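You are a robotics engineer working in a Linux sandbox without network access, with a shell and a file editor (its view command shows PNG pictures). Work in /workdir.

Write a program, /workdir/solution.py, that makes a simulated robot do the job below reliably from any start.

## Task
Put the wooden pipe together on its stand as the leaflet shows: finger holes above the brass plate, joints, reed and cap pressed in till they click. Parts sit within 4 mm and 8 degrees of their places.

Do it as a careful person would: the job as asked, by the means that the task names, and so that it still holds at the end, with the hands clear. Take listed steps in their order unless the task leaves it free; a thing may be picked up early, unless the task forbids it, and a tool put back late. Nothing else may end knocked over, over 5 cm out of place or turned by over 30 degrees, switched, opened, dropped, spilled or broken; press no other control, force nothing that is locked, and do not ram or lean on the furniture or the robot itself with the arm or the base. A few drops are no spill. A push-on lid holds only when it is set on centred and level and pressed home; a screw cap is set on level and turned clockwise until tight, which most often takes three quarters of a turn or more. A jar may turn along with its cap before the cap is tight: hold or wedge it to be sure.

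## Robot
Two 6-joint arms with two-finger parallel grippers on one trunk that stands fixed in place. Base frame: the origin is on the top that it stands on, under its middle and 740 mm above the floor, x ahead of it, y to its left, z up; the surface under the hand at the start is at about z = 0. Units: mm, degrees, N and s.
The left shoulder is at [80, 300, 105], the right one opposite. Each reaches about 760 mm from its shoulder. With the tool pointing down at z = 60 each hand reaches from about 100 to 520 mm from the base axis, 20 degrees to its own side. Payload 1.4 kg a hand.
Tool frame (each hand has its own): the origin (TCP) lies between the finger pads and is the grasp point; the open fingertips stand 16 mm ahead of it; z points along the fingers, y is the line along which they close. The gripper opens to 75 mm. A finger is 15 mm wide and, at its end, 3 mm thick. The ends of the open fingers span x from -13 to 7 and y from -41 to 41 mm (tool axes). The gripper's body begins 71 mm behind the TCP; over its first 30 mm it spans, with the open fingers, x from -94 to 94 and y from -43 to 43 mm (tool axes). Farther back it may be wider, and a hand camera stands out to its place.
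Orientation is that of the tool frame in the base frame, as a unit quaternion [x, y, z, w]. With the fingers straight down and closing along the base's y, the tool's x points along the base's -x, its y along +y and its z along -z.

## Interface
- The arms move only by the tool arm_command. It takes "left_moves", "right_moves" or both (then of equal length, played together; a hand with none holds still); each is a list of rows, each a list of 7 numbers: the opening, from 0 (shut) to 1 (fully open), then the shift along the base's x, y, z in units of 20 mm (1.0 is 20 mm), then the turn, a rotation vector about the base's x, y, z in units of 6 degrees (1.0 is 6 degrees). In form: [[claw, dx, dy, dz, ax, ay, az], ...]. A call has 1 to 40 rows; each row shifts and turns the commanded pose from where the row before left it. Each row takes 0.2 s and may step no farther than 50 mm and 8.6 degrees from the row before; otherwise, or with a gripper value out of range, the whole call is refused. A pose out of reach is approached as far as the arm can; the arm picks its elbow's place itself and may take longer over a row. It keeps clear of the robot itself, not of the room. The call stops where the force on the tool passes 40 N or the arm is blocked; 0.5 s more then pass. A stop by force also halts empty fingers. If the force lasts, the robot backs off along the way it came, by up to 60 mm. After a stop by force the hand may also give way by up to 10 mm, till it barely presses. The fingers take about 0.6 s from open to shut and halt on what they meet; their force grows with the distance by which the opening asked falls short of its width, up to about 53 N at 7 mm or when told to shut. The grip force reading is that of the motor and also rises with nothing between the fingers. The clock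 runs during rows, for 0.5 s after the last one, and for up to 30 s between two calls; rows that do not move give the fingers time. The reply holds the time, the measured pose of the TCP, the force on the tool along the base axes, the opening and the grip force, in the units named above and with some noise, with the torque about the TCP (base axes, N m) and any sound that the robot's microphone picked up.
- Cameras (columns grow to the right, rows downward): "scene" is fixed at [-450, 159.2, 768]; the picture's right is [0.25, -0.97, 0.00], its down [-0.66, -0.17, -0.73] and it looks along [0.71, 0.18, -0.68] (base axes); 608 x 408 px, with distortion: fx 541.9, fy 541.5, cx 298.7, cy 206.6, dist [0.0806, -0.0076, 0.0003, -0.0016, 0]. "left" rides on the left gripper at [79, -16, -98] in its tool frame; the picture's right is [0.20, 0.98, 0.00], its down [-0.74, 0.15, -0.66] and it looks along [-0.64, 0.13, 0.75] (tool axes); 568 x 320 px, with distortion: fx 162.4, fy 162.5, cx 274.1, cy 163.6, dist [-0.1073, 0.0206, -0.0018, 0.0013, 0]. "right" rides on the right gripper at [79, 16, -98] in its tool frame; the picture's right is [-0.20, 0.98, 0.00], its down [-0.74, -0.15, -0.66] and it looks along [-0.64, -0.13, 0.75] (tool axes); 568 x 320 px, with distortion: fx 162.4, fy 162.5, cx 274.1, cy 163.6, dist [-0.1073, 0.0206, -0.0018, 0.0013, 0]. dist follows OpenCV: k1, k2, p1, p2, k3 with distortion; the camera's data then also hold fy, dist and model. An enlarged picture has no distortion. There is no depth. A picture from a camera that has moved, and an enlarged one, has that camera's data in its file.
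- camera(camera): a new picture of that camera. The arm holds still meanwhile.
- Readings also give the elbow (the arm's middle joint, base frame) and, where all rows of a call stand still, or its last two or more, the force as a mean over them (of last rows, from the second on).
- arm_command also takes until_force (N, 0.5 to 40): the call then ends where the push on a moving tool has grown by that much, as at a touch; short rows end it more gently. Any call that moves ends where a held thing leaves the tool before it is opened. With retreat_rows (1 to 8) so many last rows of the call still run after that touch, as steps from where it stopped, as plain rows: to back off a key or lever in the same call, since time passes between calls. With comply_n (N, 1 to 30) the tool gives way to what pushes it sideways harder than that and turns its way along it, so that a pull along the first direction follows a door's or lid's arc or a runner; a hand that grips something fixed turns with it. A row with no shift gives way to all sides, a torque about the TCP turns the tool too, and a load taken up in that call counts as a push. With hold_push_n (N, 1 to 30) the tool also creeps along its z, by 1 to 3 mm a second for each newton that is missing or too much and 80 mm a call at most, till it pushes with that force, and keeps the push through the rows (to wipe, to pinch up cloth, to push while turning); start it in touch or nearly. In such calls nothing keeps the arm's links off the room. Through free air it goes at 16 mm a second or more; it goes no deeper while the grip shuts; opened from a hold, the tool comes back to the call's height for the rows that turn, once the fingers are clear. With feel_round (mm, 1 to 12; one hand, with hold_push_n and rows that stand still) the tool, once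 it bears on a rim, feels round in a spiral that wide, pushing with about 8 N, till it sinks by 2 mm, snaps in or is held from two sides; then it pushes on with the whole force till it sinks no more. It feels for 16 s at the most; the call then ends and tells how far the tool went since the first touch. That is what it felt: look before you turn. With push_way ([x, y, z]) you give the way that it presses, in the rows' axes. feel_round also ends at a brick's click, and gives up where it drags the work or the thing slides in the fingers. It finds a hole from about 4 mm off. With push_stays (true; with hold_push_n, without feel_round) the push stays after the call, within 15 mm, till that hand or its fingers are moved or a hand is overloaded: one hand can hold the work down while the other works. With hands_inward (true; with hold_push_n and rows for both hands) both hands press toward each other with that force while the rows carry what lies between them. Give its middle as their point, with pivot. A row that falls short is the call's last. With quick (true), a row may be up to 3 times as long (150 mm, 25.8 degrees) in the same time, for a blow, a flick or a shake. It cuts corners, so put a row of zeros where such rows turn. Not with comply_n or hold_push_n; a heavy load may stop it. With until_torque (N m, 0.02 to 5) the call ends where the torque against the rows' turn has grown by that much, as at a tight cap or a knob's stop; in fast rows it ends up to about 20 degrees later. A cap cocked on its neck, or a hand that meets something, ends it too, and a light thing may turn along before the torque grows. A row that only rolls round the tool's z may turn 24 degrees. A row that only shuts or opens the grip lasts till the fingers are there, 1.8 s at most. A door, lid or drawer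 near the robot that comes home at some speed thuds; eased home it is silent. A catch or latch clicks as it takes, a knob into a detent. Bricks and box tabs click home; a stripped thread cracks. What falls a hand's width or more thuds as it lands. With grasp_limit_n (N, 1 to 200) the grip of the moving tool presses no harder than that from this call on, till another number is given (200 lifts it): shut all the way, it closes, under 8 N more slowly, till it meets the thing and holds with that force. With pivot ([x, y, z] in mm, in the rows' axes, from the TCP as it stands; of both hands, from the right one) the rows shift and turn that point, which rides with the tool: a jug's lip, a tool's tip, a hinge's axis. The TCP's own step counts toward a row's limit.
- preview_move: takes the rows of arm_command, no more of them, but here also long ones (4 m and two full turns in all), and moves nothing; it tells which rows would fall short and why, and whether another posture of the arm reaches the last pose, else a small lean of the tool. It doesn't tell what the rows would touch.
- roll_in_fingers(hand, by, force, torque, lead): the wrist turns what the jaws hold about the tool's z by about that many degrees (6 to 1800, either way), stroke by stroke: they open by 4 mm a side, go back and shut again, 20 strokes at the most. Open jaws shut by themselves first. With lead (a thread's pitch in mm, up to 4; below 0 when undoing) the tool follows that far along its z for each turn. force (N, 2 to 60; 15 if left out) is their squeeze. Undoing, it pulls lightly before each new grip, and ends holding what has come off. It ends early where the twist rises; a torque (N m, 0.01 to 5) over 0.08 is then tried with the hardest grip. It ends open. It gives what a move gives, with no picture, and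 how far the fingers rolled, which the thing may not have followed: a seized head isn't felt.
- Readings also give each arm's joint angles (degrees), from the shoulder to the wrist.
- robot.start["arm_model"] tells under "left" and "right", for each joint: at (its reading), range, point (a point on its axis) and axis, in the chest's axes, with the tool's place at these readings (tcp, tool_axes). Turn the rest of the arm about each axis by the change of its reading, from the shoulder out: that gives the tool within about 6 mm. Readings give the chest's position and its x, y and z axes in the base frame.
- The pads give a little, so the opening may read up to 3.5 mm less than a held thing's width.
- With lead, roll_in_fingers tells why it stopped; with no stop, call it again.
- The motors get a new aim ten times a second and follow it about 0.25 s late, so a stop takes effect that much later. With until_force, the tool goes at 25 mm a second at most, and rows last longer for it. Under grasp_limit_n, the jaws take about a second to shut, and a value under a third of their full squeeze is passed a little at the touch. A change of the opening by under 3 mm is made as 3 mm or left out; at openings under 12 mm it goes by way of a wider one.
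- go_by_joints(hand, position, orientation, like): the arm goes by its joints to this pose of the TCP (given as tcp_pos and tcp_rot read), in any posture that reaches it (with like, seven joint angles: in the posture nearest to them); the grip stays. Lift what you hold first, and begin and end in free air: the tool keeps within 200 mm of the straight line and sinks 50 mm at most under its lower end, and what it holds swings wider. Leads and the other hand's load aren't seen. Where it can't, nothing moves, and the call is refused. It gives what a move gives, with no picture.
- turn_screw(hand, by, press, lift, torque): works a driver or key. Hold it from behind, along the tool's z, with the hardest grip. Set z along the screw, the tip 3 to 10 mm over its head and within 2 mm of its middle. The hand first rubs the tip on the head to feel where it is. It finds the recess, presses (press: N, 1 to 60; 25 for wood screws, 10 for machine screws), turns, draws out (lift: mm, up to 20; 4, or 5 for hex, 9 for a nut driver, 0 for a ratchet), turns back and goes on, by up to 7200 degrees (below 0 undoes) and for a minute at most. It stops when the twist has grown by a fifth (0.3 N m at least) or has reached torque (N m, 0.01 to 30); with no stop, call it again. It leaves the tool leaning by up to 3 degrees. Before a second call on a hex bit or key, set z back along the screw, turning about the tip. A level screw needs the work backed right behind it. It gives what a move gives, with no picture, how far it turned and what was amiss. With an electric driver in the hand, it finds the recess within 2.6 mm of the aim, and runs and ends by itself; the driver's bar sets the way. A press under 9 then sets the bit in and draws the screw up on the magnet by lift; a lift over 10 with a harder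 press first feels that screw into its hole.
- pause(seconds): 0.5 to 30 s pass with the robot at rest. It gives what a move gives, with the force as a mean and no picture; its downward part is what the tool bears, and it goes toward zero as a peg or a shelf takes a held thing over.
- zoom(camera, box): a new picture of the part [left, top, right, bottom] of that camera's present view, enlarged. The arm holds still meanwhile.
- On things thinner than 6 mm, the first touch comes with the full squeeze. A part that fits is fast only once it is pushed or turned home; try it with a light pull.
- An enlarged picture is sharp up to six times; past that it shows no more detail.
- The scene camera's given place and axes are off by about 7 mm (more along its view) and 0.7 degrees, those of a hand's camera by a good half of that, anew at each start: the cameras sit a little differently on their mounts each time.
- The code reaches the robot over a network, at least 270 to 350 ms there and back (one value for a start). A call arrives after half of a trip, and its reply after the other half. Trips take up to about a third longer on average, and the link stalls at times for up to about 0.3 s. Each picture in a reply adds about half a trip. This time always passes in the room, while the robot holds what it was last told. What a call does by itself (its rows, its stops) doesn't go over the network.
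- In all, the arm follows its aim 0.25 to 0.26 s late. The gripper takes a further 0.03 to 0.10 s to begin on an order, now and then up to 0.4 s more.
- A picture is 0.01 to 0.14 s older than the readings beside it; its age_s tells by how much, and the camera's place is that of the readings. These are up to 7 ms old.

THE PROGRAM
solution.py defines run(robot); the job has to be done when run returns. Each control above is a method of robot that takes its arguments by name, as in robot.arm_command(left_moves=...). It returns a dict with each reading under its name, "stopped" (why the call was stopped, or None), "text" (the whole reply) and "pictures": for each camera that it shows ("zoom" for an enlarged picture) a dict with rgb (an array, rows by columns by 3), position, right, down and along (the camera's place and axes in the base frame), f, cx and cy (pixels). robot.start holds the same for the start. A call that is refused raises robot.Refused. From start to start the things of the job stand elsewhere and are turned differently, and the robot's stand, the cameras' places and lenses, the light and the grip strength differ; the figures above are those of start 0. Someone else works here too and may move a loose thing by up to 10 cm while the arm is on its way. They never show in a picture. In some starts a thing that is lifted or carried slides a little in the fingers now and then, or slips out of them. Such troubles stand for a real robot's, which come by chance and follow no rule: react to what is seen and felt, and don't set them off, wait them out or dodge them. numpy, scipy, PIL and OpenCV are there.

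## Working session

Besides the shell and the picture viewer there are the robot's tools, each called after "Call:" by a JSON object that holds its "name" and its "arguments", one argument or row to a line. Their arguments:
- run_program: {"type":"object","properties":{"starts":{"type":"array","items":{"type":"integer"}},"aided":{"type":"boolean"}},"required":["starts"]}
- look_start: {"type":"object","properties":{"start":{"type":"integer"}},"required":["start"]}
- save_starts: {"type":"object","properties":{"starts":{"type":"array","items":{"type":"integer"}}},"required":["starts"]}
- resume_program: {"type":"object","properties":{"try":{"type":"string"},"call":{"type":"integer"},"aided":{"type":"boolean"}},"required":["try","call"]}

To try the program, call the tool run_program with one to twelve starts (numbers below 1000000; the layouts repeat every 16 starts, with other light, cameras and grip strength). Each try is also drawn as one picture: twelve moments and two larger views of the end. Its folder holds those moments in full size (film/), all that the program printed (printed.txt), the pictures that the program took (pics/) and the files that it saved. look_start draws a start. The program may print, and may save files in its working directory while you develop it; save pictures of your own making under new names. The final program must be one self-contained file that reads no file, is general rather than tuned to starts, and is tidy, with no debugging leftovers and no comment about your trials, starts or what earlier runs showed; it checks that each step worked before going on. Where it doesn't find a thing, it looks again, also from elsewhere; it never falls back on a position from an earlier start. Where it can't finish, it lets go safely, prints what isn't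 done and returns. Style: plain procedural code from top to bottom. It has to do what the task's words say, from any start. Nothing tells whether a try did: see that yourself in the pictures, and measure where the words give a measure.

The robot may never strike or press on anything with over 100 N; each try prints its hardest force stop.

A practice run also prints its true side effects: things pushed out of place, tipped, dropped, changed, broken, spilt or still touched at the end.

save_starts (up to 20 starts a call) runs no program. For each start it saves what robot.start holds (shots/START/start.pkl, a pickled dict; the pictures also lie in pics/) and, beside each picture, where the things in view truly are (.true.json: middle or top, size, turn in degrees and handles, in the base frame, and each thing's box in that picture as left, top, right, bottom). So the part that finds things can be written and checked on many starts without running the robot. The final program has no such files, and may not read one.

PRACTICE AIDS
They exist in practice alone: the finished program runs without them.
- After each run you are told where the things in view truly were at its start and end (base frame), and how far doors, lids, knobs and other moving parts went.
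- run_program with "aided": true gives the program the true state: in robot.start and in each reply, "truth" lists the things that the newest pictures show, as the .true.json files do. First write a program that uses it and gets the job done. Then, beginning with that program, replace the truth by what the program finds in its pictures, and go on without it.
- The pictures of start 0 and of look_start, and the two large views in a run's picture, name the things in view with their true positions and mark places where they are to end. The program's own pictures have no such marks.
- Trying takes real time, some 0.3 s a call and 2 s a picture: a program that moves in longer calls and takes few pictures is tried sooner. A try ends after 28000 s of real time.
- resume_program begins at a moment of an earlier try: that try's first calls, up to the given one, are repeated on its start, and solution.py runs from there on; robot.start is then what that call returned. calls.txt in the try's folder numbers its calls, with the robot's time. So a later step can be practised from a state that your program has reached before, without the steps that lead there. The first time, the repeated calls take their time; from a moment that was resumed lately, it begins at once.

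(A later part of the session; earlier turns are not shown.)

```bash
cd /workdir && cat src/c_arm.py src/d_outline.py src/e_picture.py
```

```text
# ---------------------------------------------------------------- the arm

# Joints: yaw, shoulder, elbow, wrist pitch, wrist swing, roll.
LINKS = [((0, 0, 0), Z), ((20, 0, 0), Y), ((0, 0, 264), Y), ((-60, 0, 245), Y), ((-0.7, 0, 73.7), X), ((0, 0, 0), Z)]
HAND = (44.5, 0, 166.6)
LOW = np.array([-148, -88, 2, -88, -88, -118])
HIGH = np.array([148, 118, 175, 88, 88, 118])
# Degrees per N m by which a joint trails its aim, and by which it bends unseen by the readings.
GIVE = np.array([0.19, 0.19, 0.155, 5.2, 5.2, 5.2])
FLEX = np.array([0.05, 0.05, 0.105, 0.22, 0.5, 0.5])

# What is calibrated, with what to expect of it: joint offsets (6), shoulder gain and
# sag of three joints (4), then twists of the arm's base, the hand camera and the scene camera.
ERRORS, ERROR_SPREAD = np.array([
    (0, 0.7), (0.3, 0.6), (-0.9, 0.9), (0, 3), (0, 2), (0, 2.6), (0.45, 0.25), (0.18, 0.1), (0.17, 0.12), (0.58, 0.15),
    (0, 10), (0, 4), (-2.5, 3.5), (-0.2, 0.35), (-0.75, 0.4), (0, 0.05),
    *[(0, 3.5)] * 3, *[(0, 0.35)] * 3, *[(0, 7)] * 3, *[(0, 0.6)] * 3]).T
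BENDS, BASE, MOUNT, SCENE = slice(0, 10), slice(10, 16), slice(16, 22), slice(22, 28)


def frames(joints, base):
    """The frames of the six links and of the tool."""
    out = [base]
    for j, (offset, axis) in enumerate(LINKS):
        out.append(out[-1] @ shift(*offset) @ turn(axis, joints[..., j]))
    return np.stack(out[1:] + [out[-1] @ shift(*HAND)], -3)


def solve_joints(tool, base):
    """Joint angles that give a tool pose; nan where it is too far away."""
    wrist = inverse(base) @ tool @ inverse(shift(*HAND))
    yaw = bearing(wrist[..., :3, 3])
    wrist = shift(-20, 0, 0) @ turn(Z, -yaw) @ wrist
    pitch = np.degrees(np.arctan2(wrist[..., 0, 2], wrist[..., 2, 2])) % 360
    swing = -np.degrees(np.arcsin(np.clip(wrist[..., 1, 2], -1, 1)))
    roll = bearing((turn(X, -swing) @ turn(Y, -pitch) @ wrist)[..., 0])
    reach = wrist[..., :3, 3] - turn(Y, pitch)[..., :3, :3] @ LINKS[4][0]
    upper, fore = LINKS[2][0][2], np.hypot(60, 245)
    cosine = ((reach ** 2).sum(-1) - upper ** 2 - fore ** 2) / (2 * upper * fore)
    bend = np.arccos(np.where(np.abs(cosine) < 1, cosine, np.nan))
    shoulder = np.degrees(np.arctan2(reach[..., 0], reach[..., 2])
                          - np.arctan2(fore * np.sin(bend), upper + fore * np.cos(bend)))
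    elbow = np.degrees(bend + np.arctan2(60, 245))
    return np.stack([yaw, shoulder, elbow, pitch - shoulder - elbow, swing, roll], -1)


def leeway(joints):
    """Degrees to the nearest joint limit."""
    return np.nan_to_num(np.minimum(joints - LOW, HIGH - joints).min(-1), nan=-99)


def wrist_radius(joints):
    """The wrist's distance from the arm's upright axis. Near that axis the readings are poor."""
    return np.linalg.norm(frames(joints, np.eye(4))[..., 4, :2, 3], axis=-1)


def joint_twists(chain, point):
    """How a degree of each joint moves the hand about a point (one column for each joint)."""
    axes = np.stack([chain[..., j, :3, axis] for j, (_, axis) in enumerate(LINKS)], -2)
    arms = point[..., None, :] - chain[..., :6, :3, 3]
    return flip(np.concatenate([np.radians(np.cross(axes, arms)), axes], -1))


def bend_terms(joints):
    """Maps the calibration's first ten values to the error of each joint."""
    chain = frames(joints, np.eye(4))
    elbow, wrist, swing = (chain[..., j, :3, 3] for j in (2, 3, 4))
    weights = [(1.0, (elbow + wrist) / 2), (0.45, (wrist + swing) / 2), (0.9, swing + 50 * chain[..., 5, :3, 2])]
    terms = np.zeros(joints.shape + (10,)) + np.eye(6, 10)
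    terms[..., 1, 6] = np.radians(joints[..., 1] + 10)
    for k, j in enumerate((2, 3, 4)):
        moment = sum(np.cross(at - chain[..., j, :3, 3], -mass * UP) for mass, at in weights[k:])
        terms[..., j, 7 + k] = (moment * chain[..., j, :3, LINKS[j][1]]).sum(-1) / 100
    return terms


def true_frames(w, joints):
    return frames(joints + bend_terms(joints) @ w.errors[BENDS], moved(w.base, w.errors[BASE]))


def true_tool(w, joints):
    return true_frames(w, joints)[..., -1, :, :]


def joints_for(w, tool):
    """The joint readings at which the tool truly has this pose."""
    true = joints = solve_joints(tool, moved(w.base, w.errors[BASE]))
    for _ in range(2):
        joints = true - bend_terms(joints) @ w.errors[BENDS]
    return joints


def aim(azimuth, tilt):
    """The tool leaning from straight down toward an azimuth, with the fingers closing level."""
    return turn(Z, azimuth) @ turn(Y, 180 - tilt)


def beads(start, end, count):
    return np.linspace(start, end, count)


# The robot as balls (x, y, z, radius): one finger when shut, the gripper, and the links.
FINGER = np.concatenate([beads((7 - r, r, z, r), (x + r, r, z, r), count) for x, z, r, count in (
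    (-9, 13.5, 2.5, 3), (-12, 8, 3, 3), (-17, 1, 4, 3), (-23, -8, 5.5, 3), (-33, -19, 7.5, 3),
    (-46, -32, 10.5, 3), (-66, -45, 14, 3), (-96, -62, 18, 4))])
GRIPPER = np.r_[
    np.c_[patch([-80, -46, -12], [-24, 24], -90), np.full(6, 22)],
    beads((-44.5, 0, -110, 34), (-44.5, 0, -170, 38), 3), beads((0, 0, -120, 8), (60, 0, -108, 8), 5)]
FOREARM = np.r_[beads((0, 0, 0, 48), (-60, 0, 60, 40), 2), beads((-60, 0, 105, 32), (-60, 0, 245, 38), 4)]
UPPER_ARM = beads((0, 0, 0, 45), (0, 0, 220, 38), 6)
WRIST = np.array([(0, 0, 35, 38), (0, 0, 74, 42), (-35, 0, 74, 40)])


def placed(T, balls):
    centres = carry(T, balls[:, :3])
    return np.concatenate([centres, np.broadcast_to(balls[:, 3:], centres.shape[:-1] + (1,))], -1)


def finger_balls(opening):
    finger = FINGER + [0, opening / 2, 0, 0]
    return np.r_[finger, finger * [1, -1, 1, 1]]


def body_balls(w, chain):
    """Gripper, camera, wrist, forearm and upper arm."""
    gripper = np.r_[GRIPPER, [[*w.mount[:3, 3] + [6, 0, -7], 21]]]
    parts = ((6, gripper), (3, WRIST), (2, FOREARM), (1, UPPER_ARM))
    return np.concatenate([placed(chain[..., j, :, :], balls) for j, balls in parts], -2)
# ---------------------------------------------------------------- outlines

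def behind_lathe(profile, points, eye):
    ray = eye - points
    length = np.linalg.norm(ray, axis=1, keepdims=True)
    ray = ray / length
    (r, h), (dr, dh) = profile.T, (np.roll(profile, -1, 0) - profile).T
    dh = np.where(np.abs(dh) < 1e-3, 1e-3, dh)
    start, rate = (points[:, 2:] - h) / dh, ray[:, 2:] / dh
    radius, growth = r + dr * start, dr * rate
    a = (ray[:, :2] ** 2).sum(1, keepdims=True) - growth ** 2
    b = (ray[:, :2] * points[:, :2]).sum(1, keepdims=True) - radius * growth
    square = b * b - a * ((points[:, :2] ** 2).sum(1, keepdims=True) - radius ** 2)
    t = (np.multiply.outer([1, -1], np.sqrt(np.abs(square))) - b) / np.where(np.abs(a) < 1e-12, 1e-12, a)
    return ((square > 0) & (t > 1.5) & (t < length) & (np.abs(start + rate * t - 0.5) <= 0.5)).any((0, 2))


def behind_block(planes, points, eye):
    rate = unit(eye - points) @ planes[:, :3].T
    t = -(points @ planes[:, :3].T + planes[:, 3]) / np.where(np.abs(rate) < 1e-9, 1e-9, rate)
    enter, leave = np.where(rate < 0, t, -1e9).max(1), np.where(rate >= 0, t, 1e9).min(1)
    return (leave > np.maximum(enter, 0) + 0.7) & (enter < np.linalg.norm(eye - points, axis=1))


def behind_solids(solids, points, eye):
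    hidden = np.zeros(len(points), bool)
    for solid in solids:
        if "profile" in solid:
            hidden |= behind_lathe(solid["profile"], points, eye)
        elif "planes" in solid:
            hidden |= behind_block(solid["planes"], points, eye)
    return hidden


def behind_balls(balls, points, eye):
    """For each point and ball, whether the ball hides the point."""
    offset, ray = balls[:, :3] - eye, points - eye
    along = np.clip(ray @ offset.T / (ray ** 2).sum(1, keepdims=True), 0, 1)
    return ((along[..., None] * ray[:, None] - offset) ** 2).sum(2) < balls[:, 3] ** 2


def dotted(starts, ends, step):
    """Points along straight lines, with their directions."""
    counts = np.maximum(1, (np.linalg.norm(ends - starts, axis=1) / step).astype(int))
    line = np.repeat(np.arange(len(counts)), counts)
    share = (np.arange(counts.sum()) - (np.cumsum(counts) - counts)[line] + 0.5) / counts[line]
    return starts[line] + (ends - starts)[line] * share[:, None], unit(ends - starts)[line]


def lathe_edges(profile, eye, step):
    following = np.roll(profile, -1, 0)
    normals = unit(following - profile)[:, ::-1] * [1, -1]
    distance, facing = np.hypot(*eye[:2]) + 1e-6, np.arctan2(eye[1], eye[0])
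    edges = []
    for (r, h), (r2, h2), normal, before in zip(profile, following, normals, np.roll(normals, 1, 0)):
        cosine = (r - normal[1] / normal[0] * (eye[2] - h)) / distance if normal[0] > 0.05 else 1
        if abs(cosine) < 1:
            angle = facing + np.arccos(cosine) * np.array([1, -1])
            out = np.c_[np.cos(angle), np.sin(angle), [0, 0]]
            edges.append(dotted(out * r + UP * h, out * r2 + UP * h2, step))
        if r > 0:
            rim = ring(r, h, max(8, int(2 * np.pi * r / step)))
            view = np.c_[rim[:, :2] @ eye[:2] / r - r, eye[2] - rim[:, 2]]
            first, second = view @ before > 0, view @ normal > 0
            convex = before[0] * normal[1] > before[1] * normal[0]
            keep = (first & second & (before @ normal < 0.75)) | ((first ^ second) & convex)
            edges.append((rim[keep], np.cross(UP, rim[keep]) / r))
    return edges


def outline(name, eye, step):
    """Points on the edges of a thing that show from eye (in its frame), and the edges' directions."""
    edges = []
    for solid in SHAPES[name].solids:
        if "profile" in solid:
            edges += lathe_edges(solid["profile"], eye, step)
        elif "border" in solid:
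            if unit(eye - solid["border"][0])[2] > 0.2:
                edges.append(dotted(solid["border"][:-1], solid["border"][1:], step))
        else:
            ridges = solid["ridges"]
            first, second = ridges[:, 6:10] @ [*eye, 1] > 0, ridges[:, 10:] @ [*eye, 1] > 0
            sharp = (ridges[:, 6:9] * ridges[:, 10:13]).sum(1) < 0.5
            ridges = ridges[(first ^ second) | (first & second & sharp)]
            edges.append(dotted(ridges[:, :3], ridges[:, 3:6], step))
    points, directions = (np.concatenate(part) for part in zip(*edges))
    shown = ~behind_solids(SHAPES[name].solids, points, eye)
    return points[shown], directions[shown]
# ---------------------------------------------------------------- pictures

TONES = np.array([[1 / 3, 1 / 3, 1 / 3], [1.2, -1.2, 0], [0.6, 0.6, -1.2]], np.float32)


def given_pose(raw):
    axes = np.array([raw["right"], raw["down"], raw["along"]]).T
    return pose(Rotation.from_matrix(axes).as_matrix(), raw["position"])


def read_picture(w, raw, by_hand):
    """An undistorted picture with its edge maps and the posture it was taken in."""
    joints = solve_joints(given_pose(raw) @ inverse(w.mount), w.base) if by_hand else w.joints
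    tones = cv2.GaussianBlur(25 * np.sqrt(raw["rgb"].astype(np.float32) + 10) @ TONES.T, (0, 0), 0.8)
    dx, dy = cv2.Sobel(tones, -1, 1, 0) / 8, cv2.Sobel(tones, -1, 0, 1) / 8
    grain = np.dstack([(dx * dx - dy * dy).sum(2), (2 * dx * dy).sum(2)])
    grain /= np.linalg.norm(grain, axis=2, keepdims=True) + 40
    return SimpleNamespace(rgb=raw["rgb"], tones=tones, grain=cv2.GaussianBlur(grain, (0, 0), 1.2), focal=raw["f"],
                           centre=np.array([raw["cx"], raw["cy"]]), by_hand=by_hand, joints=joints,
                           opening=w.opening, colours=None)


def camera_of(w, joints, by_hand=True):
    by_hand = np.asarray(by_hand)[..., None, None]
    return np.where(by_hand, true_tool(w, joints) @ moved(w.mount, w.errors[MOUNT]), moved(w.scene, w.errors[SCENE]))


def pixels(pic, points):
    """Where points of the camera's frame show."""
    return points[..., :2] / np.maximum(points[..., 2:], 1e-3) * pic.focal + pic.centre


def within(pic, uv, border=3):
    return ((uv > border) & (uv < np.array(pic.rgb.shape[1::-1]) - 1 - border)).all(-1)


def sample(image, uv):
    flat = np.clip(uv, -1e4, 1e4).reshape(-1, 2).astype(np.float32)
    rows = np.resize(flat, (len(flat) // 1024 + 1, 1024, 2))
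    values = cv2.remap(image, rows, None, cv2.INTER_LINEAR).reshape(rows.shape[0] * 1024, -1)
    return values[:len(flat)].reshape(uv.shape[:-1] + image.shape[2:])


def in_sight(w, name, points, eye, joints, opening):
    """Which points of a thing are hidden neither by the robot nor by other things."""
    balls = robot_balls(w, joints, opening)
    hidden = behind_balls(balls[np.linalg.norm(balls[:, :3] - eye, axis=1) > balls[:, 3] + 15], points, eye).any(1)
    for other in w.things:
        T, form = place_of(w, other), SHAPES[other]
        if other != name and behind_balls(np.c_[carry(T, [form.middle]), form.size], points, eye).any():
            hidden |= behind_solids(form.solids, carry(inverse(T), points), carry(inverse(T), [eye])[0])
    return ~hidden


def robot_balls(w, joints, opening):
    chain = true_frames(w, joints)
    return np.r_[placed(chain[-1], finger_balls(opening)), body_balls(w, chain), w.idle] + [0, 0, 0, 1.5]


def shown_edges(w, pic, name, seen):
    """The outline of a thing whose pose in the camera's frame is seen, and the share of it that shows."""
    camera = camera_of(w, pic.joints, pic.by_hand)
    step = max(3 * np.linalg.norm(seen[:3, 3]) / pic.focal, SHAPES[name].size / 30)
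    points, directions = outline(name, inverse(seen)[:3, 3], step)
    keep = within(pic, pixels(pic, carry(seen, points)))
    keep[keep] = in_sight(w, name, carry(camera @ seen, points[keep]), camera[:3, 3], pic.joints, pic.opening)
    return points[keep], directions[keep], keep.sum() / max(len(keep), 1)


def edges_in_picture(pic, seen, points, directions):
    """Pixels and normals of edge points."""
    uv = pixels(pic, carry(seen, points))
    return uv, unit(pixels(pic, carry(seen, points + 0.05 * directions)) - uv)[..., ::-1] * [1, -1]


def grain_match(pic, uv, normals):
    """How well the picture's edges run along an outline."""
    doubled = np.stack([normals[..., 0] ** 2 - normals[..., 1] ** 2, 2 * normals.prod(-1)], -1)
    return (sample(pic.grain, uv) * doubled).sum(-1).mean(-1)


def nearest_edges(pic, uv, normals, reach):
    """The offset along each normal to the likeliest edge, and a weight for it."""
    steps = np.arange(-reach - 2, reach + 3)
    line = uv[:, None] + normals[:, None] * steps[:, None]
    aside = normals[:, None, ::-1] * [1.5, -1.5]
    tones = sample(pic.tones, np.array([line - aside, line, line + aside])).mean(0)
    slope = np.linalg.norm(tones[:, 2:] - tones[:, :-2], axis=2) / 2
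    here, steps = slope[:, 1:-1], steps[2:-2]
    merit = (here >= slope[:, :-2]) * (here >= slope[:, 2:]) * here / (here + 12) * np.exp(-(steps / reach) ** 2)
    best, row = merit.argmax(1), np.arange(len(uv))
    a, b, c = (slope[row, best + k] for k in range(3))
    offsets = steps[best] + np.clip(0.5 * (a - c) / np.minimum(a - 2 * b + c, -1e-6), -0.5, 0.5)
    return offsets, (merit[row, best] > 0) * within(pic, uv) * b * b / (b * b + 16)


def slide(pic, seen, uv, normals, reach):
    """Swings a pose about the camera to where its outline matches best."""
    steps = np.arange(-(reach // 2), reach // 2 + 1) * 2.0
    shifts = np.column_stack(grid(steps, steps))
    every = len(uv) // 120 + 1
    merit = grain_match(pic, uv[::every] + shifts[:, None], normals[::every])
    best = shifts[np.argmax(merit * (1 - 0.15 * (shifts ** 2).sum(1) / reach ** 2))]
    rays = unit(np.c_[(uv.mean(0) + [[0, 0], best] - pic.centre) / pic.focal, [1, 1]])
    return pose(Rotation.from_rotvec(np.cross(*rays)).as_matrix(), [0, 0, 0]) @ seen


def swim(pic, seen, spread, point):
    """By how many pixels a point of a thing may be off."""
    slopes = np.c_[np.eye(2), -point[:2] / point[2]] @ lever(point - seen[:3, 3])[:3] * pic.focal / point[2]
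    return 3 * np.sqrt(np.linalg.eigvalsh(slopes @ spread @ slopes.T)[-1])


def fit_outline(w, pic, name, expected, spread, farthest=60):
    """Fits a thing's outline, from its expected pose in the camera's frame and that pose's covariance."""
    seen, form = expected, SHAPES[name]
    points, directions, share = shown_edges(w, pic, name, seen)
    if len(points) < 14:
        return None
    reach = int(min(swim(pic, seen, spread, carry(seen, points).mean(0)), farthest))
    if reach > 5:
        seen = slide(pic, seen, *edges_in_picture(pic, seen, points, directions), reach)
    prior = np.linalg.inv(spread)
    for k, reach in enumerate([8, 8, 6] * (reach > 10) + [5, 4, 3, 3, 2, 2, 2]):
        if k % 3 == 1:
            points, directions, share = shown_edges(w, pic, name, seen)
            if len(points) < 14:
                return None
        uv, normals = edges_in_picture(pic, seen, points, directions)
        offsets, weights = nearest_edges(pic, uv, normals, reach)
        at = carry(seen, points)
        slopes = np.c_[normals, -(normals * at[:, :2]).sum(1) / at[:, 2]] * pic.focal / at[:, 2:]
        slopes = np.c_[slopes, np.radians(np.cross(at - seen[:3, 3], slopes))]
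        step, pull = np.zeros(6), prior @ gap(expected, seen)
        for _ in range(3):
            trust = weights / (1 + ((offsets - slopes @ step) / (0.35 * reach)) ** 2) / reach
            information = slopes.T @ (slopes * trust[:, None])
            step = np.linalg.solve(information + prior, slopes.T @ (trust * offsets) + pull)
        before, seen = seen, moved(seen, step)
    middle, distance = at.mean(0), np.linalg.norm(at.mean(0))
    depth = unit(middle) * distance * (0.004 + 0.3 / np.linalg.norm(uv.std(0)))
    floor = np.diag([(0.1 + 0.001 * distance) ** 2] * 3 + [0.4 ** 2] * 3) * (50 if form.size > 200 else 1)
    floor[:3, :3] += np.outer(depth, depth)
    back = lever(before[:3, 3] - middle)
    information += 1e-4 * np.eye(6)
    return SimpleNamespace(
        seen=seen, about=before, offset=np.linalg.solve(information, slopes.T @ (trust * offsets)),
        information=np.linalg.inv(np.linalg.inv(information) + back @ floor @ back.T), share=share, count=len(uv),
        score=np.mean(weights * (np.abs(offsets - slopes @ step) < 1)), grain=grain_match(pic, uv, normals),
        joints=pic.joints, by_hand=pic.by_hand)
```

```bash
cd /workdir && cat src/f_estimate.py src/g_find.py src/h_paths.py
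```

```text
# ---------------------------------------------------------------- where everything is

def clear_estimate(w):
    """things names each known thing's spot; faced holds those of which it is known which way they face."""
    w.errors, w.spread = ERRORS, np.diag(ERROR_SPREAD ** 2)
    w.things, w.spots, w.sightings, w.lost, w.faced = {}, [], [], {}, set()


def new_spot(name, T, slack, held=False):
    """An estimate of a thing's pose, unsure by slack; a held thing's pose is in the tool's frame."""
    arm = lever(-T[:3, :3] @ SHAPES[name].middle)
    spin = np.r_[0, 0, 0, T[:3, 2]] * SHAPES[name].turned  # an outline tells nothing of this turn
    root = arm @ (np.eye(6) - np.outer(spin, spin)) @ np.diag(slack)
    spread = root @ root.T + 0.1 * np.outer(spin, spin)
    return SimpleNamespace(pose=T, guess=T, slack=slack, spread=spread, prior=np.linalg.inv(spread), held=held,
                           coupling=np.zeros((6, len(ERRORS))), views=0)


def note(w, name, T, slack, held=False):
    """Starts a fresh estimate of a thing's pose."""
    w.spots.append(new_spot(name, T, slack, held))
    w.things[name] = len(w.spots) - 1
    w.lost.pop(name, None)


def spot_of(w, name):
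    return w.spots[w.things[name]]


def place_of(w, name):
    spot = spot_of(w, name)
    return true_tool(w, w.joints) @ spot.pose if spot.held else spot.pose


def predict(w, joints, by_hand, poses, held):
    """Poses in the camera's frame, with their slopes by the calibration and by the poses themselves."""
    chain, camera = true_frames(w, joints), camera_of(w, joints, by_hand)
    by_hand, held = (np.asarray(flag, float)[..., None, None] for flag in (by_hand, held))
    tool = chain[..., -1, :, :]
    thing = np.where(held, tool @ poses, poses)
    at = thing[..., :3, 3]
    by_arm = np.concatenate([joint_twists(chain, at) @ bend_terms(joints), lever(at - w.base[:3, 3])], -1)
    by_camera = lever(at - camera[..., :3, 3])
    slopes = [by_arm * (held - by_hand), -by_hand * by_camera @ axes_of(tool), (by_hand - 1) * by_camera]
    to_camera = flip(axes_of(camera))
    return (inverse(camera) @ thing, to_camera @ np.concatenate(slopes, -1),
            to_camera @ np.where(held, axes_of(tool), np.eye(6)))


def expect(w, pic, spot):
    """A thing's pose in the camera's frame, and its covariance."""
    seen, by_errors, by_pose = predict(w, pic.joints, pic.by_hand, spot.pose, spot.held)
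    by_errors = by_errors - by_pose @ spot.coupling
    spread = by_errors @ w.spread @ by_errors.T + by_pose @ spot.spread @ by_pose.T
    return seen, spread + np.diag([0.5] * 3 + [0.4] * 3) ** 2


def adjust(w):
    """Robust least squares over all sightings, for the calibration and all poses."""
    if not w.sightings:
        return
    index, joints, by_hand, about, offset, information = (
        np.array([getattr(s, key) for s in w.sightings])
        for key in ("spot", "joints", "by_hand", "about", "offset", "information"))
    poses, guesses, priors, held = (
        np.array([getattr(s, key) for s in w.spots]) for key in ("pose", "guess", "prior", "held"))
    count = len(ERRORS)
    for tolerance in (1000, 60, 15, 15):
        seen, by_errors, by_pose = predict(w, joints, by_hand, poses[index], held[index])
        miss = (offset - gap(seen, about))[..., None]
        slopes = np.concatenate([by_errors, by_pose, miss], -1)
        sums = np.zeros((len(poses), count + 7, count + 7))
        np.add.at(sums, index, flip(slopes) @ (information / (1 + flip(miss) @ information @ miss / tolerance)) @ slopes)
        own = np.linalg.inv(sums[:, count:-1, count:-1] + priors)
        coupling = own @ sums[:, count:-1, :count]
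        pull = sums[:, count:-1, -1:] + priors @ gap(guesses, poses)[..., None]
        shared = (sums[:, :count, :count] - sums[:, :count, count:-1] @ coupling).sum(0)
        w.spread = np.linalg.inv(shared + np.diag(ERROR_SPREAD ** -2.0))
        step = w.spread @ ((sums[:, :count, -1:] - flip(coupling) @ pull).sum(0)[:, 0]
                           + (ERRORS - w.errors) / ERROR_SPREAD ** 2)
        w.errors = w.errors + step
        poses = moved(poses, (own @ pull)[..., 0] - coupling @ step)
    for spot, *values in zip(w.spots, poses, own, coupling):
        spot.pose, spot.spread, spot.coupling = values
# ---------------------------------------------------------------- finding things

def shades(pic):
    """Brightness, redness and yellowness of each pixel, as logarithms and against the table's."""
    logs = np.log(cv2.GaussianBlur(pic.rgb.astype(np.float32), (0, 0), 1.0) + 12)
    values = logs @ np.array([[1 / 3, 1 / 3, 1 / 3], [1, -1, 0], [0, 1, -1]], np.float32).T
    few = values[::4, ::4].reshape(-1, 3)
    wood = few[(np.abs(few[:, 1] - 0.2) < 0.12) & (np.abs(few[:, 2] - 0.24) < 0.16)]
    return values - (np.median(wood, 0) if len(wood) > 200 else [np.median(few[:, 0]), 0.2, 0.24])


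def colour_maps(pic):
    """For each colour, the chance that a pixel has it rather than the table's or another."""
    if pic.colours is None:
        values = shades(pic)
        odds = {name: (1 + np.square((values - np.float32(mean)) / np.float32(spread)).sum(2) / 10) ** -6.5
                / np.float32(np.prod(spread)) for name, (mean, spread) in COLOURS.items()}
        pic.colours = {name: odds[name] / (odds[name] + odds["table"] * (name != "table") + 4) for name in odds}
        ink = cv2.morphologyEx(values[..., 0], cv2.MORPH_BLACKHAT, np.ones((9, 9))) > 0.5
        pic.colours["white"] *= np.minimum(1, 40 * cv2.GaussianBlur(np.float32(ink), (0, 0), 16))
    return pic.colours


def free_pixels(w, pic, name):
    """A mask without the robot and without the other things that are known."""
    to_camera = inverse(camera_of(w, pic.joints, pic.by_hand))
    mask = np.ones(pic.rgb.shape[:2], np.float32)
    for ball in placed(to_camera, robot_balls(w, pic.joints, pic.opening)):
        if ball[2] > ball[3] + 15:
            cv2.circle(mask, pixels(pic, ball[:3]).astype(int).tolist(), int(ball[3] * pic.focal / ball[2]), 0, -1)
    for other in w.things:
        corners = carry(to_camera @ place_of(w, other), SHAPES[other].corners)
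        corners = corners[corners[:, 2] > 10]
        if other != name and not (other == "rack" and name in RACKED) and len(corners):
            cv2.fillConvexPoly(mask, cv2.convexHull(pixels(pic, corners).astype(np.int32)), 0)
    return mask


def colour_match(pic, name, seen, mask=1):
    """How well a pose has the thing's colours inside and the table's around it."""
    form, maps = SHAPES[name], colour_maps(pic)

    def mean(image, points):
        return sample(image * mask, pixels(pic, carry(seen, points))).mean(-1)

    colour, points = form.paint[0]
    match = mean(maps[colour], points) * (0.4 + 0.6 * mean(maps["table"] * (1 - maps[colour]), form.halo)
                                          - 0.4 * mean(maps[colour], form.halo))
    for colour, points in form.paint[1:]:
        match = match * (0.6 + 0.4 * mean(maps[colour], points))
    return match


def proposals(w, pic, name, rest, centre, radius, mask):
    """The few poses within radius of centre at which the colours fit best."""
    form, to_camera = SHAPES[name], inverse(camera_of(w, pic.joints, pic.by_hand))
    colour, points = form.paint[0]
    anchor = carry(rest, points[len(points) // 2:])[0]
    step, far = np.clip(form.size / 12, 2.5, 15), radius + form.size
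    places = patch(*(np.arange(c - far, c + far, step) for c in centre[:2]), anchor[2])
    places = places[sample(colour_maps(pic)[colour] * mask, pixels(pic, carry(to_camera, places))) > 0.5]
    round_about = rest[2, 2] > 0.9 and form.turned
    yaws = np.arange(0, 360, 60 if round_about else 6 if form.size > 200 else 15)
    poses = pose(np.eye(3), places)[:, None] @ turn(Z, yaws) @ shift(*-anchor) @ rest
    poses = poses.reshape(-1, 4, 4)
    middles = carry(poses, [form.middle])[:, 0]
    keep = np.linalg.norm(middles[:, :2] - centre[:2], axis=1) < radius
    keep &= within(pic, pixels(pic, carry(to_camera, middles)), 8)
    poses, middles = poses[keep], middles[keep]
    match = np.concatenate([colour_match(pic, name, to_camera @ part, mask)
                            for part in np.array_split(poses, len(poses) // 20000 + 1)])
    best = []
    while len(match) and match.max() > 0.15 and len(best) < (16 if form.size > 200 else 4):
        k = match.argmax()
        best.append(poses[k])
        alike = round_about | ((poses[:, :3, :3] * poses[k, :3, :3]).sum((1, 2)) > 2.7)
        match[alike & (np.linalg.norm(middles - middles[k], axis=1) < min(form.size / 2, 40))] = 0
    return best


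def seek(w, pic, name, centre, radius, rests):
    """The best fit of a thing that rests within radius of centre, with its merit; or None."""
    mask, camera, form = free_pixels(w, pic, name), camera_of(w, pic.joints, pic.by_hand), SHAPES[name]
    slack = [3 + form.size / 20] * 2 + [0.5, 0.5, 0.5, 10]

    def fitted(T):
        fit = fit_outline(w, pic, name, *expect(w, pic, new_spot(name, T, slack)), farthest=12)
        if fit and fit.share > (0.6 if form.size > 60 or name in RACKED else 0.8):
            fit.colour = colour_match(pic, name, fit.seen, mask)
            fit.merit = fit.score + fit.grain + 0.7 * fit.colour
            middle = carry(camera @ fit.seen, [form.middle])[0]
            yaw = gap(camera @ fit.seen, T)[5]
            fit.pose = shift(*middle[:2], 0) @ turn(Z, yaw) @ shift(*-carry(T, [form.middle])[0, :2], 0) @ T
            return fit
        return None

    fits = [fitted(T) for rest in rests for T in proposals(w, pic, name, rest, centre, radius, mask)]
    for _ in range(2):
        fits = sorted(filter(None, fits), key=lambda fit: -fit.merit)
        fits += [fitted(fit.pose) for fit in fits[:2]]
    return max(filter(None, fits), key=lambda fit: fit.merit, default=None)
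# ---------------------------------------------------------------- keeping clear

MAST = [lathe((0, 0), (50, 0), (50, 110), (0, 110)),
        block(np.r_[ring(28, 100), ring(150, 700) - [105, 0, 0]])]
PEDESTAL = [lathe((0, -105), (45, -105), (45, 40), (0, 40)), block(mirrored((40, 105, -105), (40, 105, -47)))]
EASEL = [block(np.r_[on_board([-212, 212], [0, 300], 2), patch([-212, 212], [100], [0, 262])]),
         block(patch([-2000, 2000], [130, 900], [-50, 1500]))]  # and the wall behind it
TIPS = np.tile(FINGER[:, 2] > -12, 2)


def room(solids, T, balls):
    """The gap between each ball and the nearest of these solids."""
    at = (balls[..., :3] - T[:3, 3]) @ T[:3, :3]
    gaps = [np.full(at.shape[:-1], np.inf)]
    for solid in solids:
        if "walls" in solid:
            side = np.stack([np.hypot(at[..., 0], at[..., 1]), at[..., 2]], -1)
            gaps.append((side @ solid["walls"][:, :2].T + solid["walls"][:, 2]).max(-1))
        elif "planes" in solid:
            gaps.append((at @ solid["planes"][:, :3].T + solid["planes"][:, 3]).max(-1))
    return np.min(gaps, 0) - balls[..., 3]


def room_about(w, balls, but=()):
    """The gap between each ball and the things on the table, the mast and the other arm."""
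    gaps = room([*MAST, w.idle_box], shift(*w.errors[BASE][:3]), balls)
    standing = {name: place_of(w, name) for name in w.things if not spot_of(w, name).held}
    for name, T in {**w.lost, **standing}.items():
        form = SHAPES[name]
        if name == "leaflet":
            gaps = np.minimum(gaps, room(EASEL, T, balls))
        elif name not in but:
            near = np.linalg.norm(balls[..., :3] - carry(T, [form.middle])[0], axis=-1) < form.size + balls[..., 3] + 40
            gaps[near] = np.minimum(gaps[near], room(form.solids, T, balls[near]))
    return gaps


def room_from_arm(chain, balls):
    """The gap between each ball and the arm's own pedestal and upper arm."""
    at = (balls[..., :3] - chain[:, 1, None, :3, 3]) @ chain[:, 1, :3, :3]
    at[..., 2] -= np.clip(at[..., 2], 0, 240)
    return np.minimum(room(PEDESTAL, shift(*chain[0, 0, :3, 3]), balls), np.linalg.norm(at, axis=-1) - 42 - balls[..., 3])


def clearance(w, joints, opening):
    """For a row of postures, the room of the fingertips and of all the rest."""
    chain, read = true_frames(w, joints), frames(joints, w.base)
    parts = [finger_balls(opening)]
    for name in w.things:
        if spot_of(w, name).held:
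            corners = carry(spot_of(w, name).pose, SHAPES[name].corners)
            parts.append(np.c_[corners, np.ones(len(corners))])
    balls = np.concatenate([placed(chain[:, -1], np.concatenate(parts)), body_balls(w, chain)], 1)
    gaps = room_about(w, balls)
    upper, hand = len(UPPER_ARM), len(UPPER_ARM) + len(FOREARM)
    gaps[:, :-upper] = np.minimum(gaps[:, :-upper], balls[:, :-upper, 2] - balls[:, :-upper, 3] - w.floor)
    own = np.minimum(room_from_arm(chain, balls[:, :-hand]).min(1) + 8,
                     2 * room_from_arm(read, placed(read[:, -1], np.r_[parts[0], GRIPPER])).min(1))
    tips = np.r_[TIPS, np.zeros(gaps.shape[1] - len(TIPS), bool)]
    return gaps[:, tips].min(1), np.min([gaps[:, ~tips].min(1), own, wrist_radius(joints) / 3 - 8], 0)


def route(w, goal, margin):
    """Postures from the present one to goal that keep clear, by a lazily checked road map; or None."""
    ends = np.array([w.joints, goal])
    weights = np.array([1, 1, 0.8, 0.5, 0.4, 0.25])
    tight = np.minimum(*clearance(w, ends, w.opening)) - 1

    def free(joints):
        away = np.linalg.norm((joints[:, None] - ends) * weights, axis=2)
        return np.minimum(*clearance(w, joints, w.opening)) > np.minimum(margin, (tight + margin / 10 * away).min(1))

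    def free_line(a, b):
        return free(np.linspace(a, b, int(np.linalg.norm((b - a) * weights) / 1.5) + 3)[1:-1]).all()

    if free_line(*ends):
        return list(ends)
    share = np.clip(w.random.uniform(-0.4, 1.4, (400, 1)), 0, 1)
    tools = true_tool(w, ends[0] + share * (ends[1] - ends[0]))
    lifts = w.random.normal([0, 0, 90, 0, 0, 0], [50, 50, 60, 10, 10, 10], (400, 6)) * w.random.uniform(0.3, 1.2, (400, 1))
    lifted = joints_for(w, moved(tools, lifts))
    tucked = (ends[0] + share * (ends[1] - ends[0])) * [1, 0.3, 0.3, 0.3, 0.5, 1] + [0, -20, 55, 30, 0, 0]
    nodes = np.r_[lifted, tucked + w.random.normal(0, 15, (400, 6))]
    nodes = w.random.permutation(nodes[leeway(nodes) > 2])
    nodes = np.r_[ends, nodes[free(nodes)][:150]]
    costs = np.linalg.norm((nodes[:, None] - nodes) * weights, axis=2) ** 1.5 + 25
    checked = set()
    for _ in range(400):
        came_from = dijkstra(costs, indices=0, return_predecessors=True)[1]
        if came_from[1] < 0:
            break
        path = [1]
        while path[0]:
            path.insert(0, came_from[path[0]])
        for a, b in zip(path, path[1:]):
            if (a, b) not in checked and not free_line(nodes[a], nodes[b]):
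                costs[a, b] = costs[b, a] = 0
                break
            checked.add((a, b))
        else:
            kept = [0]
            while kept[-1] < len(path) - 1:
                i = kept[-1]
                kept.append(next(j for j in range(len(path) - 1, i, -1)
                                 if j == i + 1 or free_line(nodes[path[i]], nodes[path[j]])))
            return [nodes[path[i]] for i in kept]
    return None
```

```bash
cd /workdir && cat src/i_moves.py src/j_look.py src/k_close.py
```

```text
# ---------------------------------------------------------------- moving

MOST_LEAD = np.array([9, 9, 9, 2.5, 2.5, 2.5])  # how far the aim may lie off to make up for friction


def tool_read(reply, hand):
    return pose(Rotation.from_quat(reply[hand + "_tcp_rot"]).as_matrix(), reply[hand + "_tcp_pos"])


def take_reading(w, reply):
    w.read = tool_read(reply, w.hand)
    w.joints = solve_joints(w.read, w.base)
    w.opening, w.force = reply[w.hand + "_width"], np.array(reply[w.hand + "_ft_force"])
    if any(sound in reply["text"].partition("heard")[2] for sound in ("snap", "click")):
        w.clicked.add(w.part)
    for line in reply["text"].split("\n"):  #DEV
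        if line and not line.startswith(("left", "right", "chest", "t:", "stops so")): dbg('TEXT', line[:200])  #DEV


def as_read(w, joints):
    return frames(joints, w.base)[..., -1, :, :]


def lag(w):
    return np.clip(gap(w.aimed, w.read), -MOST_LEAD, MOST_LEAD)


def strain(w, aimed):
    """How far an aim lies from the tool. Past 1 the robot drops it between two calls."""
    return (np.linalg.norm(gap(aimed, w.read).reshape(2, 3), axis=1) / [100, 25]).max()


def rows_for(w, aims, stride):
    """Rows that lead the commanded pose through these poses."""
    rows = []
    for before, after in zip([w.aimed, *aims], aims):
        step = gap(after, before)
        count = int(max(np.linalg.norm(step[:3]) / stride, np.linalg.norm(step[3:]) / 8)) + 1
        rows += [[w.claw, *(step[:3] / 20 / count).tolist(), *(step[3:] / 6 / count).tolist()]] * count
    return rows


def command(w, postures, stride=45, lead=np.zeros(6), **options):
    """Moves through joint postures; false if the arm was stopped or fell short."""
    if not np.isfinite(postures).all():
        return False
    aims = moved(as_read(w, np.array(postures)), lead)
    rows, w.aimed = rows_for(w, aims, stride), aims[-1]
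    for first in range(0, len(rows), 40):
        reply = w.robot.arm_command(**{w.hand + "_moves": rows[first:first + 40]}, **options)
        take_reading(w, reply)
        if reply["stopped"] or "out of reach" in reply["text"]:
            break
    else:
        if strain(w, w.aimed) < 0.98:
            return True
    w.aimed = w.read
    return False


def in_reach(w, postures):
    """Whether the robot, which keeps clear of itself, would follow these postures."""
    rows = rows_for(w, as_read(w, np.array(postures)), 45)
    return "fall short" not in w.robot.preview_move(**{w.hand + "_moves": rows[:40]})["text"]


def set_fingers(w, opening, **options):
    w.claw = float(np.clip(opening / 75, 0, 1))
    command(w, [w.joints] * 2, lead=gap(w.aimed, as_read(w, w.joints)), **options)


def travel(w, goal):
    """Goes to a posture by a clear way; false if there is none or the arm does not get there."""
    if leeway(goal) < 0:
        return False
    for margin in w.margin * np.array([1, 0.7, 0.4]):
        path = route(w, goal, margin)
        if path is None:
            continue
        postures = []
        for a, b in zip(path, path[1:]):
            tools = as_read(w, np.linspace(a, b, 9))
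            steps = gap(tools[1:], tools[:-1]).reshape(8, 2, 3)
            count = int(np.linalg.norm(steps, axis=2).max(0) @ [8 / 40, 8 / 14] * (w.margin / margin) ** 0.5) + 2
            share = np.linspace(0, 1, count + 1)[1:, None]
            postures += list(a + (b - a) * (share + share * share * (3 - 2 * share)) / 2)
        if in_reach(w, postures):
            done = command(w, postures)
            if wrist_radius(np.array(path)).min() < 80:  # the hand creeps on after passing near the arm's axis
                take_reading(w, w.robot.pause(seconds=2))
            if done and strain(w, w.aimed) < 0.3:
                return True
            break
    if strain(w, w.aimed) >= 0.3:
        w.aimed = w.read
    w.refused.append(goal)
    return False


def straight(w, tool, stride=8, **options):
    """Moves the tool straight to a true pose."""
    start = true_tool(w, w.joints)
    step = gap(tool, start)
    count = int(max(np.linalg.norm(step[:3]) / stride, np.linalg.norm(step[3:]) / 4)) + 1
    postures = joints_for(w, moved(start, np.linspace(0, 1, count + 1)[1:, None] * step))
    return leeway(postures).min() > -1 and command(w, postures, lead=0.8 * lag(w), **options)


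def home_in(w, tool, tolerance=0.7, tries=4):
    """Takes out what friction leaves between the tool and its goal."""
    goal = joints_for(w, tool)
    wish = as_read(w, goal)
    for _ in range(tries):
        if np.linalg.norm(gap(wish, w.read)[:3]) < tolerance:
            break
        command(w, [goal], lead=np.clip(gap(w.aimed, wish) + 0.7 * gap(wish, w.read), -MOST_LEAD, MOST_LEAD))


def reach(w, tool, stride=8, tolerance=0.7):
    """Goes straight and exactly to a tool pose; false if it does not get there."""
    done = straight(w, tool, stride)
    if done:
        home_in(w, tool, tolerance)
    return done and np.linalg.norm(gap(tool, true_tool(w, w.joints))[:3]) < 5


def torques(w, joints):
    """N m at each joint for a newton that the tool pushes down."""
    chain = frames(joints, w.base)
    return -np.degrees(joint_twists(chain, chain[..., -1, :3, 3])[..., Z, :]) / 1000
# ---------------------------------------------------------------- looking

ON_TABLE = (60, 60, 0.3, 0.4, 0.4, 30)
IN_HAND = (3, 0.4, 3, 1, 5, 1)
ON_PIPE = (3, 3, 3, 2, 2, 5)
WIDE_VIEW = np.array([[-1.1, -1.05, 1], [1.1, -1.05, 1], [-1.1, 0.1, 1], [1.1, 0.1, 1]])


def picture(w, points=None, camera=None):
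    """An enlarged picture round some points, by default from the hand and of the table before it."""
    camera = camera or w.hand
    lens = w.lenses[camera]
    size = np.array(lens["rgb"].shape[1::-1], float)
    if points is None and camera == "scene":
        box = [0, 0, *size]
    else:
        rays = WIDE_VIEW if points is None else carry(inverse(camera_of(w, w.joints, camera != "scene")), points)
        rays = np.clip(rays[:, :2] / np.maximum(rays[:, 2:], 1), -1.5, 1.5)
        square = (rays ** 2).sum(1, keepdims=True)
        uv = rays * (1 + square * (lens["dist"][0] + square * lens["dist"][1])) * lens["f"] + [lens["cx"], lens["cy"]]
        half = size / 2 * np.clip(((np.ptp(uv, axis=0) + 12 * (points is not None)) / size).max(), 1 / 6, 0.75)
        centre = np.clip((uv.min(0) + uv.max(0)) / 2, half, size - half)
        box = [*(centre - half), *(centre + half)]
    reply = w.robot.zoom(camera=camera, box=[round(float(v), 1) for v in box])
    return read_picture(w, reply["pictures"]["zoom"], camera != "scene")


def corners_of(w, name, border=0):
    corners = carry(place_of(w, name), SHAPES[name].corners)
    return corners + border * unit(corners - corners.mean(0))


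def middle_of(w, name):
    return carry(place_of(w, name), [SHAPES[name].middle])[0]


def keep(w, name, fit):
    fit.spot = w.things[name]
    spot_of(w, name).views += 1
    w.sightings.append(fit)


def refind(w, pic, name, expected, spread):
    """Fits a thing whose place in the picture is unsure, from where its colours fit best; or None."""
    guesses = moved(expected, w.random.multivariate_normal(np.zeros(6), 2 * spread, 2000))
    best = np.argsort(-colour_match(pic, name, guesses))[:6]
    fit = max((fit_outline(w, pic, name, guess, spread, farthest=12) for guess in guesses[best]), key=quality)
    return fit if quality(fit) > 1 and fit.share > 0.5 and colour_match(pic, name, fit.seen) > 0.3 else None


def observe(w, pic):
    """Refines the estimate with the known things that show, and gives their names."""
    seen = []
    for name in 2 * sorted(w.things, key=lambda name: (name == "leaflet", name != "stand", -SHAPES[name].size)):
        expected, spread = expect(w, pic, spot_of(w, name))
        points, _, share = shown_edges(w, pic, name, expected)
        if name in seen or share < 0.25 or SHAPES[name].size * pic.focal < 12 * np.linalg.norm(expected[:3, 3]):
            continue
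        if swim(pic, expected, spread, carry(expected, points).mean(0)) < (35 if name == "leaflet" else 14):
            fit = fit_outline(w, pic, name, expected, spread)
        else:
            fit = refind(w, pic, name, expected, spread) if name not in ("leaflet", "rack") else None
        if quality(fit) > 0.8:
            keep(w, name, fit)
            seen.append(name)
            adjust(w)
    return seen


def discover(w, pic, names):
    """Notes those of the named things that are found in a picture. What was handled may have fallen over."""
    for name in sorted(set(names) - set(w.things), key=lambda name: -SHAPES[name].size):
        rests = SHAPES[name].rests if name in w.handled else SHAPES[name].rests[:1]
        if name in RACKED and name not in w.handled:
            fit = "rack" in w.things and seek(w, pic, name, middle_of(w, "rack"), 70, rests)
        elif pic.by_hand:
            fit = seek(w, pic, name, w.base[:3, 3], 640, rests)
        else:
            fit = seek(w, pic, name, np.array([300, 0, 0]), 750, rests)
        if fit: dbg('seek', name, fit.merit, fit.score, fit.grain, fit.colour, fit.share, fit.pose)  #DEV
        if fit and fit.merit > (1.15 if name in RACKED else 1.3) and fit.colour > 0.2:
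            note(w, name, fit.pose, ON_TABLE)
            keep(w, name, fit)
            adjust(w)


def go_look(w, target, distance, merit):
    """Brings the hand's camera about that far from a point, to the best place by merit(joints, camera)."""
    count, draw = 4000, w.random.uniform
    azimuth = bearing(target - w.base[:3, 3]) + draw(-110, 110, count)
    tools = aim(azimuth, draw(0, 80, count)) @ turn(Z, draw(-70, 70, count))
    rays = unit(np.c_[draw(-0.7, 0.7, count), draw(-0.65, -0.3, count), np.ones(count)])
    tools[:, :3, 3] = target - carry(tools @ w.mount, (rays * distance * draw(0.9, 1.3, (count, 1)))[:, None])[:, 0]
    joints = joints_for(w, tools)
    joints = joints[(leeway(joints) > 5) & (wrist_radius(joints) > 85)]
    cameras = camera_of(w, joints)
    score = merit(joints, cameras[:, :3, 3]) - 0.002 * np.abs(joints - w.joints).sum(1)
    order, tries = np.argsort(-score), 0
    for part in np.array_split(order, len(order) // 100 + 1):
        for k in part[np.minimum(*clearance(w, joints[part], w.opening)) > w.margin + 3]:
            line = np.linspace(cameras[k, :3, 3], target, 12)[:-1]
            apart = np.linalg.norm(line - target, axis=1) > 70
            if (room_about(w, np.c_[line, np.full(11, 12)][apart]) > 0).all():
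                if travel(w, joints[k]):
                    return True
                tries += 1
                if tries > 4:
                    return False
    return False


def news(w, name):
    """Merit of a view: how unsure the thing's pose in it is."""
    spot = spot_of(w, name)

    def merit(joints, _):
        by_errors, by_pose = predict(w, joints, True, spot.pose, False)[1:]
        by_errors = by_errors - by_pose @ spot.coupling
        weight = np.diag([3, 3, 1, 2, 2, 2])
        return np.linalg.slogdet(np.eye(6) + weight @ by_errors @ w.spread @ flip(by_errors) @ weight)[1] / 2

    return merit


def from_side(target, azimuth, elevation):
    """Merit of a view: how near it is to a direction."""
    wish = (turn(Z, azimuth) @ turn(Y, -elevation))[:3, 0]
    return lambda _, eyes: 4 * unit(eyes - target) @ wish


def search(w, names, centre, width, views):
    """Looks over the table, most of all within width of centre, till the named things are found."""
    cells = patch(*(np.arange(c - 620, c + 621, 40) for c in w.base[:2, 3]), 0)
    distance = np.linalg.norm(cells[:, :2] - w.base[:2, 3], axis=1)
    clear = room_about(w, np.c_[cells, np.zeros(len(cells))], SHAPES) > 0
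    cells = cells[(distance < 620) & (distance > 70) & clear]
    need = 1 / (1 + (np.linalg.norm(cells[:, :2] - centre[:2], axis=1) / width) ** 4)
    nearby = np.linalg.norm(cells[:, None] - cells, axis=2) < 110
    for _ in range(views):
        missing = set(names) - set(w.things)
        if not missing:
            break
        k = np.argmax(nearby @ need)
        target = middle_of(w, "rack") if "rack" in w.things and missing <= set(RACKED) - w.handled else cells[k]
        need[nearby[k]] *= 0.7
        if go_look(w, target, 280, from_side(target, w.random.uniform(0, 360), 75)):
            pic = picture(w)
            observe(w, pic)
            discover(w, pic, missing)
            at = carry(inverse(camera_of(w, pic.joints)), cells)
            shown = within(pic, pixels(pic, at), 15) * sample(free_pixels(w, pic, None), pixels(pic, at))
            need *= 1 - 0.85 * shown * (np.linalg.norm(at, axis=1) < 430)
    return set(names) <= set(w.things)


def calibrate(w):
    """Looks at the stand from postures that tell most about the arm; false if it keeps showing elsewhere than expected."""
    pics = []
    for _ in range(12):
        if len(pics) < 8 and go_look(w, middle_of(w, "stand"), 260, news(w, "stand")):
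            pic = picture(w)
            if "stand" in observe(w, pic):
                pics.append(pic)
            discover(w, pic, SHAPES)
    choose_twin(w, "stand", pics)
    return len(pics) > 5
# ---------------------------------------------------------------- looking closely

def quality(fit):
    return fit.score + fit.grain if fit and fit.count > 20 else 0


def loose_fit(w, pic, name, T):
    spot = spot_of(w, name)
    slack = np.minimum(spot.slack, [5, 5, 5, 10, 10, 10])
    return fit_outline(w, pic, name, *expect(w, pic, new_spot(name, T, slack, spot.held)))


def recheck(w, pic, name):
    """Finds a thing again that may have shifted a little; false if it does not show there."""
    spot = spot_of(w, name)
    expected, spread = expect(w, pic, spot)
    near, far = fit_outline(w, pic, name, expected, spread), loose_fit(w, pic, name, spot.pose)
    fit = far if quality(far) > quality(near) + 0.1 else near
    if quality(fit) < 0.8:
        dbg('recheck', name, 'hand' if pic.by_hand else 'scene', 'FAIL', quality(near), quality(far), fit and fit.count)  #DEV
        return False
    miss = fit.offset - gap(expected, fit.about)
    surprise = miss @ np.linalg.solve(spread + np.linalg.inv(fit.information), miss)
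    before = place_of(w, name)  #DEV
    if surprise > 20:
        note(w, name, spot.pose, spot.slack, spot.held)
    keep(w, name, fit)
    adjust(w)
    dbg('recheck', name, 'hand' if pic.by_hand else 'scene', quality(near), quality(far), fit.count, 'surprise', surprise, gap(place_of(w, name), before))  #DEV
    return True


def check(w, names, points=None):
    """Looks at things with the hand's camera and, if it can, the scene's; true if each shows in one."""
    seen = set()
    for name in names[:1] if points is not None else names:
        region = corners_of(w, name, 8) if points is None else points
        for camera in (w.hand, "scene"):
            eye = camera_of(w, w.joints, camera != "scene")
            lens = w.lenses[camera]
            at = carry(inverse(eye), region)
            inside = (np.abs(at[:, :2]) < at[:, 2:] * [lens["cx"], lens["cy"]] / lens["f"]).all(1)
            if camera != "scene" or np.mean(inside & in_sight(w, name, region, eye[:3, 3], w.joints, w.opening)) > 0.2:
                pic = picture(w, region, camera)
                seen |= {other for other in ([name] if points is None else names) if recheck(w, pic, other)}
    return seen >= set(names)


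def choose_twin(w, name, pics):
    """Settles which way round a nearly symmetric thing is."""
    if name not in TWINS or not pics:
        return
    spot = spot_of(w, name)
    fits = [[loose_fit(w, pic, name, spot.pose @ twin) for pic in pics] for twin in TWINS[name]]
    merits = [sum(quality(fit) + colour_match(pic, name, fit.seen) for fit, pic in zip(row, pics) if fit)
              for row in fits]
    best = int(np.argmax(merits))
    dbg('twins', name, ' '.join('%.2f' % m for m in merits))  #DEV
    if best:
        note(w, name, spot.pose @ TWINS[name][best], spot.slack, spot.held)
        for fit in fits[best]:
            if quality(fit) > 0.8:
                keep(w, name, fit)
        adjust(w)


def spin_estimate(w, name, angle):
    spot, spin = spot_of(w, name), turn(Z, angle)
    spot.pose, spot.guess = spot.pose @ spin, spot.guess @ spin
    for fit in w.sightings:
        if fit.spot == w.things[name]:
            fit.about = fit.about @ spin


def find_holes(w, pic, name):
    """Turns the estimate of a joint to where its finger holes show; false if they don't."""
    fit = fit_outline(w, pic, name, *expect(w, pic, spot_of(w, name)))
    if quality(fit) < 0.8:
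        return False
    camera, angles = camera_of(w, pic.joints, pic.by_hand), np.arange(0, 360, 1.0)
    spots = turn(Z, angles[:, None]) @ shift(0, -np.array(HOLES[name])[:, 0], np.array(HOLES[name])[:, 1])
    disc = ring(2.2, 0, 8)[:, [0, 2, 1]]
    points = carry(spots, np.r_[disc, disc / 2, disc / 2 + 7 * UP, disc / 2 - 7 * UP])
    uv = pixels(pic, carry(fit.seen, points.reshape(-1, 3))).reshape(points.shape[:-1] + (2,))
    light = 2 * np.log(sample(pic.tones, uv)[..., 0] + 1)
    contrast = np.minimum(light[..., 16:24].mean(-1), light[..., 24:].mean(-1)) - light[..., :16].mean(-1)
    centres = spots[..., :3, 3]
    facing = (unit(inverse(fit.seen)[:3, 3] - centres) * -spots[..., :3, 1]).sum(-1)
    shown = in_sight(w, name, carry(camera @ fit.seen, centres.reshape(-1, 3)), camera[:3, 3],
                     pic.joints, pic.opening).reshape(facing.shape)
    shown &= (facing > 0.2) & within(pic, uv).all(-1)
    dark = (contrast * shown).sum(1) / np.maximum(shown.sum(1), 2)
    k = dark.argmax()
    dbg('holes', name, k, dark[k], facing[k].mean(), shown[k].sum())  #DEV
    if dark[k] < 0.6 or facing[k].mean() < 0.35:
        if dark[k] < 0.3 and (shown[0] * facing[0]).mean() > 0.55:
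            w.faced.discard(name)
        return False
    around = np.arange(-20, 21)
    angle = k + np.average(around, weights=np.maximum(dark[(k + around) % 360] - 0.6 * dark[k], 0))
    spin_estimate(w, name, angle)
    w.faced.add(name)
    dbg('holes at', wrap(angle), 'yaw', bearing(place_of(w, name)[:3, 0]), 'stand', bearing(place_of(w, "stand")[:3, 0]))  #DEV
    return True


def inspect(w, name, elevation=55):
    """Looks at a thing from two sides; false if it is not where it was."""
    pics, there, azimuth = [], False, bearing(w.base[:3, 3] - middle_of(w, name))
    for side in (-50, 50, 0):
        target = middle_of(w, name)
        if len(pics) < 2 and go_look(w, target, 130 + SHAPES[name].size, from_side(target, azimuth + side, elevation)):
            pic = picture(w, corners_of(w, name, 12))
            there = recheck(w, pic, name)
            if there:
                pics.append(pic)
                if name in HOLES and name not in w.faced:
                    find_holes(w, pic, name)
    choose_twin(w, name, pics)
    if name == "reed" and len(pics) == 2:
        w.faced.add(name)
    return there


def forget(w, name):
    """A thing is not where it should be. Till it is found the arm keeps off that place, or the table under the hand."""
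    w.lost[name] = shift(0, 0, -middle_of(w, name)[2] * spot_of(w, name).held) @ place_of(w, name)
    w.faced.discard(name)
    del w.things[name]
```

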